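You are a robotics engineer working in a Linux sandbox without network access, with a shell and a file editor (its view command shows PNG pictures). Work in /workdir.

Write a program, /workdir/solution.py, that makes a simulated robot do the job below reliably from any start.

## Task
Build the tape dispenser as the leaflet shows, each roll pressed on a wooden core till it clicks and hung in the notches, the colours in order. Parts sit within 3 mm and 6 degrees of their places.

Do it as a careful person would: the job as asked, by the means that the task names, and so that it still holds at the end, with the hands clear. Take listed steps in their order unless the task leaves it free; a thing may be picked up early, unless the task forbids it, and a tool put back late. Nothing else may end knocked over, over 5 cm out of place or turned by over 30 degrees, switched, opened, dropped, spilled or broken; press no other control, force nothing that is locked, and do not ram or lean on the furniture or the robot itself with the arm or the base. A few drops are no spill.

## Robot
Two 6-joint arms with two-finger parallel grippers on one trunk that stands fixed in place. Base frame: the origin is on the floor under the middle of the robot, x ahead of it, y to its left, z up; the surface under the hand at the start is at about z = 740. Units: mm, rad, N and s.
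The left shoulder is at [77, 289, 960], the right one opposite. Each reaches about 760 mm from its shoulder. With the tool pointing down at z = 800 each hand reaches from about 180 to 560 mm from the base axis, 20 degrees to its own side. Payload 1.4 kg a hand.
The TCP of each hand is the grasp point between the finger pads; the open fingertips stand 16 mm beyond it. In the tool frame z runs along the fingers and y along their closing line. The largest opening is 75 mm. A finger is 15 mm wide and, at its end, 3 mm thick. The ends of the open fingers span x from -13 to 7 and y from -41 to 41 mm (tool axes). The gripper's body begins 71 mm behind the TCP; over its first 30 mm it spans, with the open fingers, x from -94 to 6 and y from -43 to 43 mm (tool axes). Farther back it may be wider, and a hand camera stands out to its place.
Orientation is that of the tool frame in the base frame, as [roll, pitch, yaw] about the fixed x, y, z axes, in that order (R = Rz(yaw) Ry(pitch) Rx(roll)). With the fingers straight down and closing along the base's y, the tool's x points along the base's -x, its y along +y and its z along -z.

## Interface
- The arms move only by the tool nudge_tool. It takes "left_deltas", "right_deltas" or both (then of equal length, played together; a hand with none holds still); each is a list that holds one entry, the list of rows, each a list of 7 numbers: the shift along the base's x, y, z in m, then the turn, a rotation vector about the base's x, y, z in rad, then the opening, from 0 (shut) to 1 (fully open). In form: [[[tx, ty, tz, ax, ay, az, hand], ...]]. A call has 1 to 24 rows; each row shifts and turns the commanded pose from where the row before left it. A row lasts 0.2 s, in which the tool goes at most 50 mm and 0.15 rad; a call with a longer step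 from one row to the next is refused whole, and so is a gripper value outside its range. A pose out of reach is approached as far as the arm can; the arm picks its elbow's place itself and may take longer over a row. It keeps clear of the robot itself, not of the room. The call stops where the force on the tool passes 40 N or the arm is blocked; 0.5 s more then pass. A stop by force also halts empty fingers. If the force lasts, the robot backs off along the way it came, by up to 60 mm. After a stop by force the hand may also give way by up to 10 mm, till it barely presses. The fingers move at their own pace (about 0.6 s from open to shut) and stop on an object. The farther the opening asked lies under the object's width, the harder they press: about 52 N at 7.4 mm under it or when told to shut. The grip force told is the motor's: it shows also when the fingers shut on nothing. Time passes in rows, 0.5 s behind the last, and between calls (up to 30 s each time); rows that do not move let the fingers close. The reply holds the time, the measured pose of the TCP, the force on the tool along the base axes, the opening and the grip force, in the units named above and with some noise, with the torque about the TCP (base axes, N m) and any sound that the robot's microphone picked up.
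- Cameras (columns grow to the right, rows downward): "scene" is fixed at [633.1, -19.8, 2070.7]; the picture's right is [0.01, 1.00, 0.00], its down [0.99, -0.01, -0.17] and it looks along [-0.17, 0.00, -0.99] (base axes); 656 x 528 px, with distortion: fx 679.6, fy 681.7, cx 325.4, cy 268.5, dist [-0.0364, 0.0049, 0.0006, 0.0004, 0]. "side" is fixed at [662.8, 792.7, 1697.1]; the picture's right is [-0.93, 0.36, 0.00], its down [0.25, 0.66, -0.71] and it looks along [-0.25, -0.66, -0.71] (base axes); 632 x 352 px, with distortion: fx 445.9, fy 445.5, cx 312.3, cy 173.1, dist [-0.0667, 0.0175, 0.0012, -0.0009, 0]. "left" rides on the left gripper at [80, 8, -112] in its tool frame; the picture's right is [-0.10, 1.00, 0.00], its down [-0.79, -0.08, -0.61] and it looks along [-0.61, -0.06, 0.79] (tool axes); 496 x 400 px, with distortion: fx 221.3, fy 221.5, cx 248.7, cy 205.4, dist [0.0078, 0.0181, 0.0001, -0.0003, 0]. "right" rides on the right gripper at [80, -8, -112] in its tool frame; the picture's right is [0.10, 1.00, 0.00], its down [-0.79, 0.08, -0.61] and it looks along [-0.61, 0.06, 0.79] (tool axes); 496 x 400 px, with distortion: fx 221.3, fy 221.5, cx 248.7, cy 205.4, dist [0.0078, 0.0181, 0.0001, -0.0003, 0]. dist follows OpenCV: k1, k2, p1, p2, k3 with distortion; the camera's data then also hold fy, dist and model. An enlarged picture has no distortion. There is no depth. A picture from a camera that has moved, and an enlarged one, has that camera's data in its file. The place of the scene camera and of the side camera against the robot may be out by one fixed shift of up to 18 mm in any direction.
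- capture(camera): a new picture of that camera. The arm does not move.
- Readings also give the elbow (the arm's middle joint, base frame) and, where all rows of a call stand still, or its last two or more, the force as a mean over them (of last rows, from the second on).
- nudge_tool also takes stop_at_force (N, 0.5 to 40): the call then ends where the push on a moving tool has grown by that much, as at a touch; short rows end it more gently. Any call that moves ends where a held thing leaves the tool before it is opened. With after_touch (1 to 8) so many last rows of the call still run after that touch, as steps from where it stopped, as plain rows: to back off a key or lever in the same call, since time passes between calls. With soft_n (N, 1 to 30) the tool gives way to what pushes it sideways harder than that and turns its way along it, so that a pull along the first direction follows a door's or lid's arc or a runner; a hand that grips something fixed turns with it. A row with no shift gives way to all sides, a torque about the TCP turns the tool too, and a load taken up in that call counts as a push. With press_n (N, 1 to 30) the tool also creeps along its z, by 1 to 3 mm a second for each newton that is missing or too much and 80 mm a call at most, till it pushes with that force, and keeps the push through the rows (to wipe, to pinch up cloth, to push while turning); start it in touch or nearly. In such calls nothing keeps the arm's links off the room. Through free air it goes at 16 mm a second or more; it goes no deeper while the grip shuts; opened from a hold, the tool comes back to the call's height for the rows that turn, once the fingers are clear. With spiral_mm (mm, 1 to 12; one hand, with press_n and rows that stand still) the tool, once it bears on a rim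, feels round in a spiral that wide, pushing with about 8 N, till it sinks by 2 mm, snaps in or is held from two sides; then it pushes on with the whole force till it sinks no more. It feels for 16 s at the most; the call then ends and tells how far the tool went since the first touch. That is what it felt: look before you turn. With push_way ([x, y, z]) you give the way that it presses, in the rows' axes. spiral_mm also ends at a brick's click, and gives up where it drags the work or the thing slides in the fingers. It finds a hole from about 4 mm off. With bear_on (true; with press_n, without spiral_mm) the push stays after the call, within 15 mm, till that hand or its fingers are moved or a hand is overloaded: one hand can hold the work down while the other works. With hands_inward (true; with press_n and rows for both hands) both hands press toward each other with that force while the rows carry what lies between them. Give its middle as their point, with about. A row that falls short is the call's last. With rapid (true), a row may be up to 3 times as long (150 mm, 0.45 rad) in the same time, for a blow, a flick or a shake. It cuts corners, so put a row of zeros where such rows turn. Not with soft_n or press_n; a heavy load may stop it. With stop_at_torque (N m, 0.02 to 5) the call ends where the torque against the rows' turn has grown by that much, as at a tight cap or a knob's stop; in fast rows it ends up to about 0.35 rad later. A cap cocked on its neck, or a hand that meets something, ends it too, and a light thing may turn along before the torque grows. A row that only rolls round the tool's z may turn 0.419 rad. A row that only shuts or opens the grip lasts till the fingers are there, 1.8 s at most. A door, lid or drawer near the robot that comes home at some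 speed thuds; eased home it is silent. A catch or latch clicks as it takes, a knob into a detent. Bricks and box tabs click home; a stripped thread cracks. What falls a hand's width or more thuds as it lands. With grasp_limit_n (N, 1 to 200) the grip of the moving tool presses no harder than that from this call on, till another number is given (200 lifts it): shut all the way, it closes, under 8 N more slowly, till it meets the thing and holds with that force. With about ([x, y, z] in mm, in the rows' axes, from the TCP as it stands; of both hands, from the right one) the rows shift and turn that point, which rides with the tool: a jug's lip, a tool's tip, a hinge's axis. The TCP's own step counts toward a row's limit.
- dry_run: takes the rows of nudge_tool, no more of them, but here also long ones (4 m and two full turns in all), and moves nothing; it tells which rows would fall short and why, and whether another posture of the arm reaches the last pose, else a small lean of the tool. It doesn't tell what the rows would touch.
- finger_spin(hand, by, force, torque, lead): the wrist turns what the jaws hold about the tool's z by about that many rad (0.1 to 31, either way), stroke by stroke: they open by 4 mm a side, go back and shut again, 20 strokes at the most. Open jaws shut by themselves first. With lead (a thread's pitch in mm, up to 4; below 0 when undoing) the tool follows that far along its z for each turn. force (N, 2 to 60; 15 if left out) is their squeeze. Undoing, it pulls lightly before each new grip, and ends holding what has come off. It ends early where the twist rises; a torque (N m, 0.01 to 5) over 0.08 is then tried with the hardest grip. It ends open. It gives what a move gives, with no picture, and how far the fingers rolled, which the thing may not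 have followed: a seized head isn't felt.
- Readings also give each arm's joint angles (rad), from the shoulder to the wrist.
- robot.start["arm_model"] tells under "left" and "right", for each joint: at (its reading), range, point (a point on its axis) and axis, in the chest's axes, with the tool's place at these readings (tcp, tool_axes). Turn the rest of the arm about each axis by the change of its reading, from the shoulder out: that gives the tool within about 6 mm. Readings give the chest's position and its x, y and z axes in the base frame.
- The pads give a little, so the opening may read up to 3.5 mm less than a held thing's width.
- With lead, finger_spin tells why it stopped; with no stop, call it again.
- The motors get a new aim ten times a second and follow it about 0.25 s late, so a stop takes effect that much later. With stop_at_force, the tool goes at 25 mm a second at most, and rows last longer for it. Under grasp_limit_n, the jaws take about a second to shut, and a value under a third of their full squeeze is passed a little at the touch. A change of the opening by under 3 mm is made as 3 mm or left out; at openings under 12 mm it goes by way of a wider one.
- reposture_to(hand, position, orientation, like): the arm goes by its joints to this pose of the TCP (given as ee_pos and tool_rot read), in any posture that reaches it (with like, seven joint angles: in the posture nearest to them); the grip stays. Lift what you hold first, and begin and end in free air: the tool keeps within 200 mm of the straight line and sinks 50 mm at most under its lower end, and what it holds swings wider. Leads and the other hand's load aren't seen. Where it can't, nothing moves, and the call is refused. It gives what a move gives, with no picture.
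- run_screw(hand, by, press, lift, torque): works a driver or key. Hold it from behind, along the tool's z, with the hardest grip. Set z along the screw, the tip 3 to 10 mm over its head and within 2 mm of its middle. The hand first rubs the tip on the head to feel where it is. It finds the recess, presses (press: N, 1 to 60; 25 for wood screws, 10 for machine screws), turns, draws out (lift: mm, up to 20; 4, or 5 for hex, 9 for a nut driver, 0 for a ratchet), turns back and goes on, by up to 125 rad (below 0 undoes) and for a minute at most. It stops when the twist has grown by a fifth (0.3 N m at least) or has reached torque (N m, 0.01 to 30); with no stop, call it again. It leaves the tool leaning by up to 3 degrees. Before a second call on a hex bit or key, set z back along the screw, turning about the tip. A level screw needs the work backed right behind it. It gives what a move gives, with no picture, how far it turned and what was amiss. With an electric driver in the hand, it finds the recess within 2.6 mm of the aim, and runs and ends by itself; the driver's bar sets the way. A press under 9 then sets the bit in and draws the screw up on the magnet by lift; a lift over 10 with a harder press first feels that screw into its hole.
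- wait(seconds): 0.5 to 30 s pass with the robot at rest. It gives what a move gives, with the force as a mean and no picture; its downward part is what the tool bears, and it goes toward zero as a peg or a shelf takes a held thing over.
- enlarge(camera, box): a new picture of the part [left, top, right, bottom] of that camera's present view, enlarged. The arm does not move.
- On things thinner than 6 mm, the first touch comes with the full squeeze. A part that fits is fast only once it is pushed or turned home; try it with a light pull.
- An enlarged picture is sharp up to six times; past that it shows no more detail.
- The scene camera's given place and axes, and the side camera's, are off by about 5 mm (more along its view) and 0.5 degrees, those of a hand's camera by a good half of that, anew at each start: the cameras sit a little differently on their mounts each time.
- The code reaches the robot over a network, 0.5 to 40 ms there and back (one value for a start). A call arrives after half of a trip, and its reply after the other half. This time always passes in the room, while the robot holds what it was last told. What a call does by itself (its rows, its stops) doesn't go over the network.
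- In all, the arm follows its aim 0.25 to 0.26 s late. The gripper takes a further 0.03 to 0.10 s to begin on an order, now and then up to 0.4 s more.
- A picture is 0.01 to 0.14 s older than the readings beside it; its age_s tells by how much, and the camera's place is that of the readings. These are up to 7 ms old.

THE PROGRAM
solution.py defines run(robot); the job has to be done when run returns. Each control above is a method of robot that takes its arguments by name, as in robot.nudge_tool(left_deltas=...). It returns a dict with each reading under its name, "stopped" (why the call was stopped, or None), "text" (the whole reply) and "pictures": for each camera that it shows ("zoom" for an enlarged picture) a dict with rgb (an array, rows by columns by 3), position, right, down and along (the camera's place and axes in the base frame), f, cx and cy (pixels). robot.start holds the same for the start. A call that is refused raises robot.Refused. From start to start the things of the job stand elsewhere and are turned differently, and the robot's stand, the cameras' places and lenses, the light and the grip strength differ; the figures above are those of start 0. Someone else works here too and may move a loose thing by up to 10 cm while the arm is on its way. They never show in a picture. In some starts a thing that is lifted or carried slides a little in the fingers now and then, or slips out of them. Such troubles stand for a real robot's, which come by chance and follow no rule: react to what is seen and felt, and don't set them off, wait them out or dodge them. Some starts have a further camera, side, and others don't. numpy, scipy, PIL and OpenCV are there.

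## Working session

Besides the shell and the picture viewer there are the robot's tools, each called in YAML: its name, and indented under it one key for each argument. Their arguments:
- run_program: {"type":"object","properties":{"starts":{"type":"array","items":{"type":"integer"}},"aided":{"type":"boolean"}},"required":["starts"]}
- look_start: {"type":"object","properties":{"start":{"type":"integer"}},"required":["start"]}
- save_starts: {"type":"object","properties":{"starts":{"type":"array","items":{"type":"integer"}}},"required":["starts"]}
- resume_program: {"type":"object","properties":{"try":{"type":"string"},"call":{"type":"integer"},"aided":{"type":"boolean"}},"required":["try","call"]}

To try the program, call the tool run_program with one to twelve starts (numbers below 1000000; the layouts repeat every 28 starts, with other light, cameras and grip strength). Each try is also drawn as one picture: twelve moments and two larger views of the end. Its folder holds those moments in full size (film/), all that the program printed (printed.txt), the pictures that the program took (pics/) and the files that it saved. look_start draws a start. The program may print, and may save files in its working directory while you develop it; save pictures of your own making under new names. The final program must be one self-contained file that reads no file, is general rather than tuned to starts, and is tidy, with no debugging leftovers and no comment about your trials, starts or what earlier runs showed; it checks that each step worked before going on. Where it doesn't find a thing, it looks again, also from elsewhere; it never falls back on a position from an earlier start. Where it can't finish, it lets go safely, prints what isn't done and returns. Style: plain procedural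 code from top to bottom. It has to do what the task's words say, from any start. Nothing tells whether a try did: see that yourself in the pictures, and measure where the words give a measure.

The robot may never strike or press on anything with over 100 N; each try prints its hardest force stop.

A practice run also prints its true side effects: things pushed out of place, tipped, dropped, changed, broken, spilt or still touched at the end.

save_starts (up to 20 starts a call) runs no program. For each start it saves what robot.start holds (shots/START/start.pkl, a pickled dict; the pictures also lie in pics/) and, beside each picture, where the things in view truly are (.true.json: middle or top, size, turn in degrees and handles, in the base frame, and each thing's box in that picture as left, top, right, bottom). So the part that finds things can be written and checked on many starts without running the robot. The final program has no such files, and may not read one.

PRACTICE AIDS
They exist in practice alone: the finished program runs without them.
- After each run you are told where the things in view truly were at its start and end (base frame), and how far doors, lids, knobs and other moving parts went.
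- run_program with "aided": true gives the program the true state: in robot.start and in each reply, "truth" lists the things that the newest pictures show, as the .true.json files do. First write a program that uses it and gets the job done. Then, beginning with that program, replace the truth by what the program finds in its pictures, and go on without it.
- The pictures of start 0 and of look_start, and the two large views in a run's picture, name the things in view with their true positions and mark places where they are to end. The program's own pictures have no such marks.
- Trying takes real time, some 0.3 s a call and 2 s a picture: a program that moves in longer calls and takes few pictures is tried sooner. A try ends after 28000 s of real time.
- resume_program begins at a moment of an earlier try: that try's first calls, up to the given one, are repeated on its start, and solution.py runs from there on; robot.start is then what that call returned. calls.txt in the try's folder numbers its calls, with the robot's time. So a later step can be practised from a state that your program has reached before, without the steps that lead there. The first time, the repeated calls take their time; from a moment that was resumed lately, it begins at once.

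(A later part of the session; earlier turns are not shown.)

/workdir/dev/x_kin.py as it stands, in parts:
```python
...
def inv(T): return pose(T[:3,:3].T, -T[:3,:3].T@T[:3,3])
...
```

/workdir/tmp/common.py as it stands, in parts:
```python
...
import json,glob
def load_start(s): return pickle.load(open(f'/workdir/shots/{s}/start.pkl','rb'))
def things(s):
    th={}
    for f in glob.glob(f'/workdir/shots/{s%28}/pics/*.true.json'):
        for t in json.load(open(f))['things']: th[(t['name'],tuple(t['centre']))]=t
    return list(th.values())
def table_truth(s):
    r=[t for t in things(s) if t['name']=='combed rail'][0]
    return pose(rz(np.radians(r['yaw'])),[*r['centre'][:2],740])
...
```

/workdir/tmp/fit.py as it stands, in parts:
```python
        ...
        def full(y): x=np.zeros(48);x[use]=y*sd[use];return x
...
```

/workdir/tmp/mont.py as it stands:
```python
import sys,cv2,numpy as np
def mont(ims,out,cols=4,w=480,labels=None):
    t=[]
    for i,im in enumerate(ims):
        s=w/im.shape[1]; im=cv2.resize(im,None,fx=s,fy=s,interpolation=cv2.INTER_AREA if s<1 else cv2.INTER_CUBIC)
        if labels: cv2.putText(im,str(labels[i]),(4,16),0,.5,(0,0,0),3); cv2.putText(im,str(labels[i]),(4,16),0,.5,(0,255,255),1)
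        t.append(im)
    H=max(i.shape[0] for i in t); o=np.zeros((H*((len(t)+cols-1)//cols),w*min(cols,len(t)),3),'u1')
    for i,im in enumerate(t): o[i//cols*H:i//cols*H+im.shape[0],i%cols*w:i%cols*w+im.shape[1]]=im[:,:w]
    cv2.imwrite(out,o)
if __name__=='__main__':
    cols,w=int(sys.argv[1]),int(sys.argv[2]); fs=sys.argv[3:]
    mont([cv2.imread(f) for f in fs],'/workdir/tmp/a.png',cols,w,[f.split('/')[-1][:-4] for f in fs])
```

```bash
cd /workdir
mkdir -p src; cat > src/a_math.py <<'E'
"""Builds the tape dispenser of the leaflet with two soft arms.

All places are kept in the frame of the grid on the cutting mat (x along the bench, y away from the robot, z up,
mm), which every camera can see. The arms are calibrated against that grid, and each grasp and each fit is
steered by pictures from the hand's own camera.
"""
import itertools
from types import SimpleNamespace

import cv2
import numpy as np
from scipy.spatial import ConvexHull
from scipy.spatial.transform import Rotation

job = SimpleNamespace()


class Trouble(Exception):
    """A step that cannot go on as planned."""


# ---------------------------------------------------------------- poses

def turn(vector):
    return cv2.Rodrigues(np.asarray(vector, float))[0]


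def rx(angle):
    return turn([angle, 0, 0])


def ry(angle):
    return turn([0, angle, 0])


def rz(angle):
    return turn([0, 0, angle])


def pose(rotation=None, place=(0, 0, 0)):
    T = np.eye(4)
    T[:3, 3] = place
    if rotation is not None:
        T[:3, :3] = rotation
    return T


def shift(x=0.0, y=0.0, z=0.0):
    return pose(None, (x, y, z))


def flat(x, y, yaw=0.0, z=0.0):
    return pose(rz(yaw), (x, y, z))


def yaw_of(T):
    return np.arctan2(T[1, 0], T[0, 0])


def inverse(T):
    return pose(T[:3, :3].T, -T[:3, :3].T @ T[:3, 3])


def apply(T, points):
    return np.asarray(points, float) @ T[:3, :3].T + T[:3, 3]


def twist(T, x):
    """T shifted by x[:3] and turned about its own origin by x[3:], both in the outer axes."""
    return pose(turn(x[3:]) @ T[:3, :3], T[:3, 3] + x[:3])


def gap(T, origin):
    """The twist that leads from origin to T."""
    return np.r_[T[:3, 3] - origin[:3, 3], Rotation.from_matrix(T[:3, :3] @ origin[:3, :3].T).as_rotvec()]


def between(first, last, step, step_angle=0.1):
    """Poses along the straight way from first (left out) to last."""
    x = gap(last, first)
    count = int(max(np.linalg.norm(x[:3]) / step, np.linalg.norm(x[3:]) / step_angle)) + 1
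    return [twist(first, x * k / count) for k in range(1, count + 1)]


def pointing(yaw, tilt=0.0):
    """Tool axes with the fingers down, then leant forward by tilt; the camera is on the side away from yaw."""
    return rz(yaw) @ ry(-tilt) @ np.diag([-1.0, 1.0, -1.0])


# ---------------------------------------------------------------- kinematics

JOINT_LOW = np.array([-2.58, -1.53, 0.04, -1.535, 0.04, -2.059])
JOINT_HIGH = np.array([3.01, 2.05, 3.05, 1.535, 3.10, 2.059])
UPPER_ARM, FOREARM, FOREARM_BEND = 264.0, np.hypot(60.0, 245.0), np.arctan2(60.0, 245.0)


def chain(side, q):
    """The tool's pose in the base frame, with a point on each joint's axis and these axes."""
    R0 = rz(-side * q[0])
    R1, R2, R3 = (R0 @ ry(angle) for angle in np.cumsum(q[1:4]))
    R4 = R3 @ rx(-side * q[4])
    R5 = R4 @ ry(q[5])
    points = np.cumsum([(60, 300 * side, 960), 20 * R0[:, 0], UPPER_ARM * R1[:, 2], R2 @ (-60, 0, 245),
                        74 * R3[:, 2], (0, 0, 0)], axis=0)
    axes = np.array([(0, 0, -side), R0[:, 1], R0[:, 1], R0[:, 1], -side * R3[:, 0], R4[:, 1]])
    return pose(R5 @ rx(side * np.pi / 2), points[5] + R5 @ (44, -166.3 * side, 0)), points, axes


def jacobian(points, axes, at):
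    return np.vstack([np.cross(axes, at - points).T, axes.T])


def joints_for(side, T):
    """The joint angles for a tool pose in the base frame, or None where the arm is too short."""
    wrist = T[:3, 3] - T[:3, :3] @ (44, 0, 166.3) - (60, 300 * side, 960)
    azimuth = np.arctan2(wrist[1], wrist[0])
    R = rz(-azimuth) @ T[:3, :3]
    swing, pitch = np.arccos(np.clip(-side * R[1, 2], -1, 1)), np.arctan2(R[0, 2], R[2, 2]) % (2 * np.pi)
    out, up = np.hypot(wrist[0], wrist[1]) - 20 - 74 * np.sin(pitch), wrist[2] - 74 * np.cos(pitch)
    cosine = (out ** 2 + up ** 2 - UPPER_ARM ** 2 - FOREARM ** 2) / (2 * UPPER_ARM * FOREARM)
    if abs(cosine) > 1:
        return None
    bend = np.arccos(cosine)
    shoulder = np.arctan2(out, up) - np.arctan2(FOREARM * np.sin(bend), UPPER_ARM + FOREARM * cosine)
    elbow = bend + FOREARM_BEND
    roll = (ry(pitch) @ rx(-side * swing)).T @ R @ rx(-side * np.pi / 2)
    return np.array([-side * azimuth, shoulder, elbow, pitch - shoulder - elbow, swing,
                     np.arctan2(roll[0, 2], roll[0, 0])])


def gravity_load(side, q):
    """The torque of the arm's own weight on each joint, N m."""
    tool, points, axes = chain(side, q)
    masses = ((1, 1.47, points[1:3].mean(0)), (2, 0.98, points[2:4].mean(0)), (3, 0.8, points[4]),
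              (5, 0.7, apply(tool, (-44, 0, -110))))
    load = np.zeros(6)
    for last, mass, centre in masses:
        lever = (centre - points[:last + 1]) * mass * 9.81e-3
        load[:last + 1] += axes[:last + 1, 1] * lever[:, 0] - axes[:last + 1, 0] * lever[:, 1]
    return load


E
cat > src/b_camera.py <<'E'
# ---------------------------------------------------------------- pictures and the mat's grid

TABLE_HEIGHT = 740.0
MAT_LOW, MAT_HIGH = np.array([-15.0, -25.0]), np.array([655.0, 265.0])


def prepare(raw):
    """A picture without distortion; told is the camera's pose as the robot gives it."""
    rgb = raw['rgb']
    if 'dist' in raw:
        lens = np.array([[raw['f'], 0, raw['cx']], [0, raw.get('fy', raw['f']), raw['cy']], [0, 0, 1]])
        ideal = np.array([[raw['f'], 0, raw['cx']], [0, raw['f'], raw['cy']], [0, 0, 1]])
        maps = cv2.initUndistortRectifyMap(lens, np.array(raw['dist'], float), None, ideal, rgb.shape[1::-1],
                                           cv2.CV_32F)
        rgb = cv2.remap(rgb, *maps, cv2.INTER_CUBIC, borderMode=cv2.BORDER_REPLICATE)
    axes = Rotation.from_matrix(np.array([raw['right'], raw['down'], raw['along']]).T).as_matrix()
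    return SimpleNamespace(rgb=rgb.astype(np.float32), f=raw['f'], centre=np.array([raw['cx'], raw['cy']]) - 0.5,
                           size=np.array(rgb.shape[1::-1]), told=pose(axes, raw['position']), pose=None)


def photograph(camera, box=None):
    if box is None:
        return prepare(job.robot.capture(camera=camera)['pictures'][camera])
    return prepare(job.robot.enlarge(camera=camera, box=[int(edge) for edge in box])['pictures']['zoom'])


def project(picture, points):
    local = (np.asarray(points, float) - picture.pose[:3, 3]) @ picture.pose[:3, :3]
    return picture.f * local[..., :2] / np.maximum(local[..., 2:], 1e-3) + picture.centre


def in_frame(picture, pixels, border=2):
    return np.all((pixels > border) & (pixels < picture.size - 1 - border), axis=-1)


def rays(picture, pixels):
    return np.concatenate([(pixels - picture.centre) / picture.f, np.ones(pixels.shape[:-1] + (1,))], axis=-1)


def sample(image, pixels):
    """The image's values at any array of pixel places."""
    places = np.clip(pixels, -1e4, 1e4).astype(np.float32).reshape(-1, 2)
    padded = np.concatenate([places, np.zeros((1024 - len(places) % 1024, 2), np.float32)]).reshape(-1, 1024, 2)
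    values = cv2.remap(image, padded, None, cv2.INTER_LINEAR).reshape((-1,) + image.shape[2:])
    return values[:len(places)].reshape(pixels.shape[:-1] + image.shape[2:])


def plane_points(low, high, step, z=0.0):
    x, y = np.meshgrid(np.arange(low[0], high[0], step), np.arange(low[1], high[1], step))
    return np.stack([x, y, np.full(x.shape, z)], axis=-1)


def mat_mask(picture):
    red, green, blue = cv2.split(cv2.GaussianBlur(picture.rgb, (0, 0), 1.2) + 4)
    return ((green > 1.2 * red) & (blue > 0.72 * green) & (blue < 1.25 * green)).astype(np.float32)


def grid_lines(picture):
    """Points on the light lines of the mat, with their normals and strengths."""
    sigma = 1.1 if picture.f < 900 else 1.5
    light = np.log(picture.rgb.mean(2) + 12)
    x = np.arange(-7, 8)
    bell = np.exp(-x * x / 2 / sigma ** 2) / (sigma * np.sqrt(2 * np.pi))
    taps = [bell, bell * x / sigma ** 2, bell * (x * x - sigma ** 2) / sigma ** 4]
    gx, gy, xx, xy, yy = (cv2.sepFilter2D(light, cv2.CV_32F, taps[a], taps[b])
                          for a, b in ((1, 0), (0, 1), (2, 0), (1, 1), (0, 2)))
    root = np.hypot(xx - yy, 2 * xy)
    ridge = (root - xx - yy) / 2
    angle = 0.5 * np.arctan2(-2 * xy, yy - xx)
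    offset = (gx * np.cos(angle) + gy * np.sin(angle)) / np.maximum(ridge, 1e-6)
    found = (ridge > 0.004) & (np.abs(offset) < 0.55) & (np.abs(root - ridge) < 0.45 * ridge)
    normals = np.c_[np.cos(angle[found]), np.sin(angle[found])]
    pixels = np.argwhere(found)[:, ::-1] + offset[found][:, None] * normals
    mask, colour = mat_mask(picture), sample(picture.rgb, pixels)
    keep = (sample(mask, pixels + 3 * sigma * normals) > 0.9) & (sample(mask, pixels - 3 * sigma * normals) > 0.9)
    keep &= colour[:, 1] > 1.05 * colour[:, 0]
    return pixels[keep], normals[keep], ridge[found][keep]


def grid_guesses(picture, lines, guess, spread):
    """Camera poses near guess under which the strong lines fall on a 50 mm grid."""
    pixels, normals, strength = lines
    pick = np.nonzero(strength > 0.45 * np.percentile(strength, 97))[0]
    pick = pick[::len(pick) // 250 + 1]
    first, second = (rays(picture, p[pick]) @ guess[:3, :3].T for p in (pixels, pixels + normals[:, ::-1] * (-1, 1)))
    across = np.argmax(np.abs(np.cross(first, second)[:, :2]), axis=1)
    x = np.random.default_rng(0).multivariate_normal(np.zeros(6), spread, 4000)
    ways = (Rotation.from_rotvec(x[:, 3:]).as_matrix() @ first.T).astype(np.float32)
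    reach = (guess[2, 3] + x[:, 2:3]).astype(np.float32) / np.maximum(-ways[:, 2], 0.05)
    score = 0
    for axis in (0, 1):
        phase = (ways[:, axis] * reach)[:, across == axis] * np.float32(2 * np.pi / 50)
        cosine, sine = np.cos(phase).sum(1), np.sin(phase).sum(1)
        score = score + np.hypot(cosine, sine) / len(pick)
        x[:, axis] += (25 - np.arctan2(sine, cosine) * 25 / np.pi - guess[axis, 3] - x[:, axis]) % 50 - 25
    far = np.einsum('ij,jk,ik->i', x, np.linalg.inv(spread), x)
    return [twist(guess, x[i]) for i in np.argsort(0.004 * far - score)[:4]]


def grid_fit(picture, lines, camera, guess, spread):
    """Refines a camera pose on the grid; also tells how many strong lines' points fit, and their share."""
    pixels, normals, strength = lines
    prior, top, index = np.linalg.inv(spread), np.percentile(strength, 97), np.arange(len(strength))
    strong = strength > 0.45 * top
    local = rays(picture, np.stack([pixels, pixels + normals[:, ::-1] * (-1, 1), pixels + normals]))
    for pitch, width in ((50, 4), (50, 2.5), (50, 1.5), (50, 0.8), (10, 0.6), (10, 0.4), (10, 0.4)):
        ways = local @ camera[:3, :3].T
        hit, along, beside = ways * (camera[2, 3] / np.maximum(-ways[..., 2:], 0.05))
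        axis = np.argmin(np.abs(along - hit)[:, :2], axis=1)
        scale = np.abs(beside - hit)[index, axis] + 1e-6
        usable = (np.abs(along - hit)[index, axis] < 0.3 * np.abs(along - hit)[index, 1 - axis]) & (scale < 2.5)
        error = (hit[index, axis] + camera[axis, 3] + pitch / 2) % pitch - pitch / 2
        slope = np.eye(3)[axis] - np.outer(hit[index, axis] / hit[:, 2], (0, 0, 1))
        J = np.c_[slope, np.cross(hit, slope)]
        weight = (usable & (strong | (pitch == 10))) * np.minimum(2 * strength / top, 1) ** 2
        weight *= 0.02 / (1 + (error / np.maximum(width, 0.5 * scale)) ** 2) ** 2 / (scale ** 2 + (width / 2) ** 2)
        step = np.linalg.solve(J.T * weight @ J + prior, J.T @ (weight * error) + prior @ gap(camera, guess))
        camera = twist(camera, -step)
    fits = usable & strong & (np.abs((hit[index, axis] + camera[axis, 3] + 25) % 50 - 25) < np.maximum(scale, 0.5))
    return camera, fits.sum(), fits.sum() / max((usable & strong).sum(), 1)


def mat_agreement(picture, mask, camera):
    """How well the mat in this picture matches the overview, were it taken from that camera pose."""
    picture.pose = camera
    pixels = project(picture, job.mat_points)
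    seen = in_frame(picture, pixels)
    return np.mean((2 * job.mat_seen[seen] - 1) * (sample(mask, pixels[seen]) - mask.mean())) if seen.any() else -1


def localise(picture, guess, spread):
    """Sets the picture's pose from the grid. Returns the number of line points that bear it out, or 0."""
    lines, doubt = grid_lines(picture), np.sqrt(np.trace(spread[:3, :3]))
    camera, count, share = guess, 0, 0
    if len(lines[2]) > 100:
        starts = grid_guesses(picture, lines, guess, spread) if doubt > 3 else [guess]
        camera, count, share = max((grid_fit(picture, lines, start, guess, spread) for start in starts),
                                   key=lambda fit: fit[1])
    if doubt > 12 and count:
        mask = mat_mask(picture)
        camera = max((shift(50 * i, 50 * j) @ camera for i in range(-2, 3) for j in range(-2, 3)),
                     key=lambda candidate: mat_agreement(picture, mask, candidate))
    x = gap(camera, guess)
    good = count > 60 and share > 0.65 and x @ np.linalg.solve(spread, x) < 50
    picture.pose = camera if good else guess
    return count if good else 0


def find_bench(picture):
    """Finds the mat in a picture of the scene camera and returns its grid's frame in the base frame."""
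    picture.pose = shift(z=-TABLE_HEIGHT) @ picture.told
    mask, step, best = mat_mask(picture), 4, (-np.inf, None)
    points = plane_points((-800, -800), (800, 800), step)
    size = ((MAT_HIGH - MAT_LOW) / step).round().astype(int)
    for yaw in np.radians(np.arange(-180, 0, 1.5)):
        frame = flat(400, 0, yaw)
        view = sample(mask, project(picture, apply(frame, points)))
        inner, outer = (cv2.boxFilter(view, -1, tuple(size + rim), normalize=False) for rim in (0, 16))
        _, score, _, (column, row) = cv2.minMaxLoc(2 * inner - outer)
        if score > best[0]:
            best = score, frame @ shift(*(points[row, column, :2] - (MAT_LOW + MAT_HIGH) / 2))
    if best[0] < 0.2 * size.prod():
        raise Trouble('the cutting mat is not in view')
    guess, lines = inverse(best[1]) @ picture.pose, grid_lines(picture)
    pivot = np.eye(6)
    pivot[:3, 3:] = np.cross(np.eye(3), guess[:3, 3] - (*(MAT_LOW + MAT_HIGH) / 2, 0)).T
    spread = pivot @ np.diag([4, 4, 15, 0.008, 0.008, 0.015]) ** 2 @ pivot.T
    picture.pose = max((grid_fit(picture, lines, start, guess, spread)
                        for start in grid_guesses(picture, lines, guess, spread) + [guess]),
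                       key=lambda fit: fit[1])[0]
    job.mat_points = plane_points(MAT_LOW - 60, MAT_HIGH + 60, 6).reshape(-1, 3)
    job.mat_seen = sample(mask, project(picture, job.mat_points))
    bench = picture.told @ inverse(picture.pose)
    return flat(*bench[:2, 3], yaw_of(bench), TABLE_HEIGHT)


E
cat > tmp/lib.py <<'E'
import sys,glob,pickle,json,time; sys.path.insert(0,'/workdir/tmp')
from mont import mont
for _f in sorted(glob.glob('/workdir/src/*.py')): exec(compile(open(_f).read(),_f,'exec'))
np.set_printoptions(precision=2,suppress=True,linewidth=200)
def load_start(s): return pickle.load(open(f'/workdir/shots/{s}/start.pkl','rb'))
def truths(s):
    th={}
    for f in glob.glob(f'/workdir/shots/{s%28}/pics/*.true.json'):
        for t in json.load(open(f))['things']: th[(t['name'],tuple(t['centre']))]=t
    return list(th.values())
def bench_truth(s):
    r=[t for t in truths(s) if t['name']=='combed rail'][0]
    return flat(*r['centre'][:2],np.radians(r['yaw']),740)@shift(-125,-70)
def bgr(p): return np.clip(p.rgb[...,::-1],0,255).astype('u1').copy()
def ortho(p,low,high,step=1,z=0): return np.clip(sample(p.rgb,project(p,plane_points(low,high,step,z)))[::-1,:,::-1],0,255).astype('u1').copy()
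def rect(p,O,U,V,ur,vr,res=.15,tick=5):
    us=np.arange(*ur,res);vs=np.arange(vr[1],vr[0],-res);A,B=np.meshgrid(us,vs)
    X=np.array(O,float)+A[...,None]*np.array(U,float)+B[...,None]*np.array(V,float)
    o=np.clip(sample(p.rgb,project(p,X))[...,::-1],0,255).astype('u1').copy()
    for a in np.arange(np.ceil(ur[0]/tick)*tick,ur[1],tick):
        for b in np.arange(np.ceil(vr[0]/tick)*tick,vr[1],tick):
            cv2.circle(o,(int(round((a-ur[0])/res)),int(round((vr[1]-b)/res))),1,(255,0,255),-1)
        if a%(2*tick)==0: cv2.putText(o,'%d'%a,(int((a-ur[0])/res)-10,o.shape[0]-3),0,.4,(255,0,255),1)
    for b in np.arange(np.ceil(vr[0]/tick)*tick,vr[1],tick):
        if b%(2*tick)==0: cv2.putText(o,'%d'%b,(0,int((vr[1]-b)/res)+4),0,.4,(255,0,255),1)
    return o
E
cat > tmp/t.py <<'E'
exec(open('tmp/lib.py').read())
ims=[]
for s in range(28):
    p=prepare(load_start(s)['pictures']['scene']);t=time.time();B=find_bench(p);print(s,gap(B,bench_truth(s))*[1,1,1,57,57,57],'%.2f'%(time.time()-t),end=' | ' if s%2==0 else '\n')
    o=ortho(p,(-40,-70),(740,430),1.6)
    for x,y in((-15,-25),(655,265),(125,70),(495,180),(-15,265),(655,-25)): cv2.circle(o,(int((x+40)/1.6),int((430-y)/1.6)),3,(255,0,255),-1)
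    ims.append(o)
mont(ims[:16],'tmp/a.png',4,488,list(range(16)))
E
python tmp/t.py
```

```text
0 [  4.63 -12.36   0.     0.     0.    -0.09] 2.15 | 1 [ -2.84 -10.22   0.     0.     0.    -0.06] 1.16
2 [-8.82 -4.61  0.    0.    0.    0.19] 1.31 | 3 [ 5.78 -1.49  0.    0.    0.    0.19] 1.68
4 [ -3.49 -11.87   0.     0.     0.     0.18] 1.28 | 5 [ 1.44 -5.41  0.    0.    0.    0.2 ] 1.25
6 [-17.41   8.53   0.     0.     0.     0.17] 1.28 | 7 [ -0.3  -17.17   0.     0.     0.     0.24] 1.19
8 [ 0.5   3.48  0.    0.    0.   -0.39] 1.50 | 9 [-2.01  9.47  0.    0.    0.   -0.7 ] 1.53
10 [11.42  5.27  0.    0.    0.   -0.37] 1.32 | 11 [-11.65  -3.37   0.     0.     0.    -0.24] 1.24
12 [10.82  9.39  0.    0.    0.   -0.04] 1.29 | 13 [-5.28 16.73  0.    0.    0.   -0.1 ] 1.39
14 [11.02 -9.61  0.    0.    0.   -0.13] 1.54 | 15 [ 12.58 -30.24   0.     0.     0.     0.  ] 1.50
16 [-11.02  -1.47   0.     0.     0.    -0.  ] 1.50 | 17 [-1.33  5.57  0.    0.    0.   -0.31] 1.66
18 [ -2.72 -14.03   0.     0.     0.     0.19] 1.44 | 19 [ 0.81 10.15  0.    0.    0.    0.34] 1.66
20 [5.91 1.15 0.   0.   0.   0.02] 1.49 | 21 [4.14 2.41 0.   0.   0.   0.22] 1.48
22 [ 2.45  1.72  0.    0.    0.   -0.01] 1.68 | 23 [-12.79  -5.16   0.     0.     0.    -0.12] 1.54
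24 [-0.54 -9.63  0.    0.    0.   -0.13] 1.77 | 25 [ 3.42 -5.97  0.    0.    0.   -0.01] 1.33
26 [ 0.84  1.46  0.    0.    0.   -0.06] 1.42 | 27 [19. -5.  0.  0.  0. -0.] 1.50
```

View /workdir/tmp/a.png

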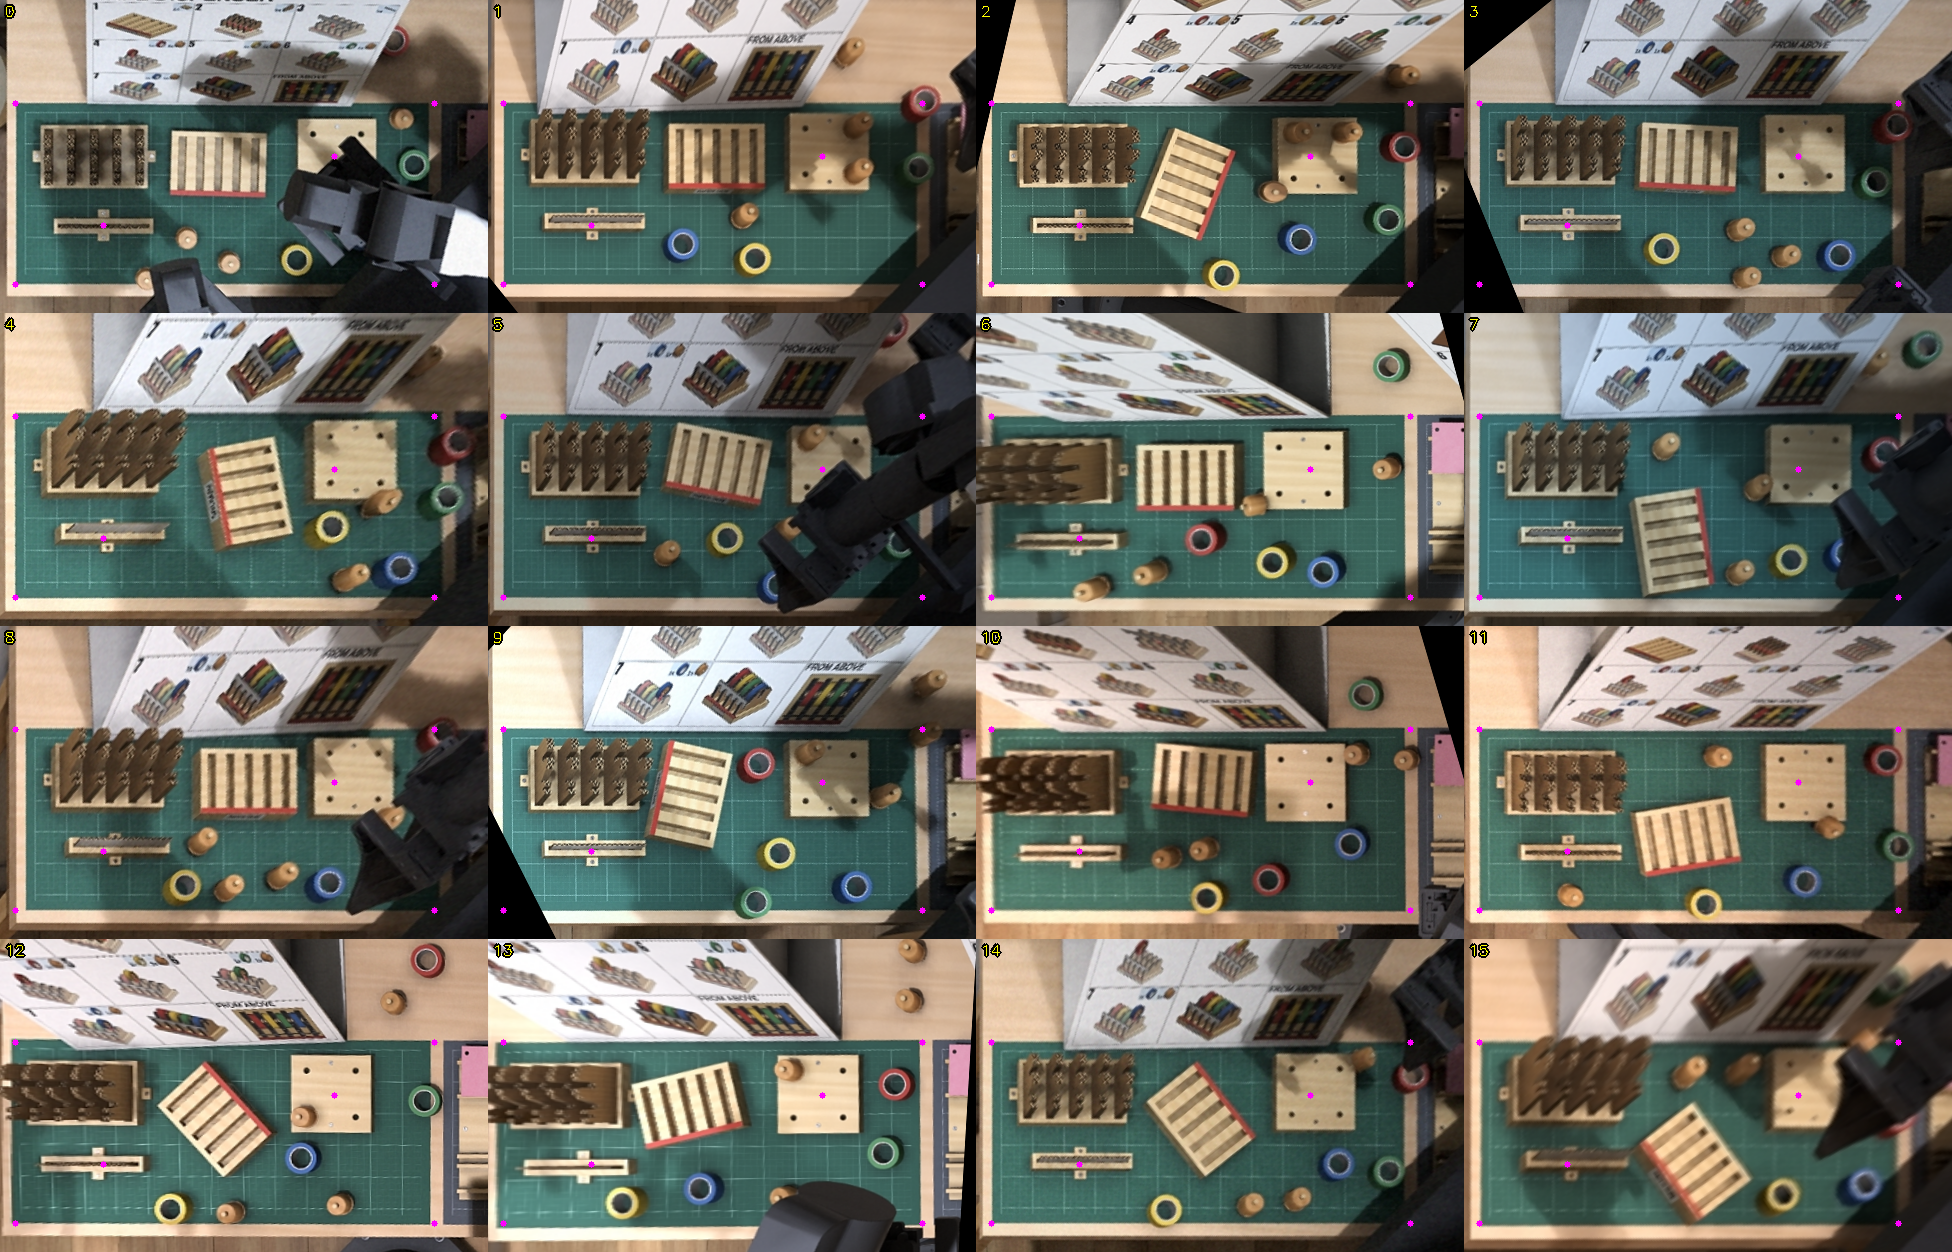

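```bash
cd /workdir; cat > tmp/t.py <<'E'
exec(open('tmp/lib.py').read())
V=pickle.load(open('tmp/V.pkl','rb'))
def P(k):
    p,C=V[k];return SimpleNamespace(rgb=p['img'],f=p['f'],centre=np.array([p['cx'],p['cy']]),pose=C)
X,Y,Z=np.eye(3)
a=[rect(P(k),(0,0,16),X,Y,(35,215),(45,95),.22) for k in('railAz','railBz','railA','railB')]
b=[rect(P(k),(0,0,16),X,Y,(0,220),(120,240),.27) for k in('railAz','rackC')]
c=[rect(P(k),(0,0,12),X,Y,(420,570),(110,250),.37) for k in('jigAz','jigBz','jigA','jigB')]
o=np.zeros((1290,1640,3),'u1')
for i,m in enumerate(a): o[i//2*230:i//2*230+m.shape[0],i%2*820:i%2*820+m.shape[1]]=m
for i,m in enumerate(b): o[460:460+m.shape[0],i*820:i*820+m.shape[1]]=m
for i,m in enumerate(c): o[908:908+m.shape[0],i*410:i*410+m.shape[1]]=m
cv2.imwrite('tmp/a.png',o)
mont([bgr(P(k)) for k in('core1z','core2z','core3z','rollAz','rollBz','jigBz')],'tmp/b.png',3,496)
E
python tmp/t.py
```

```text
(no output)
```

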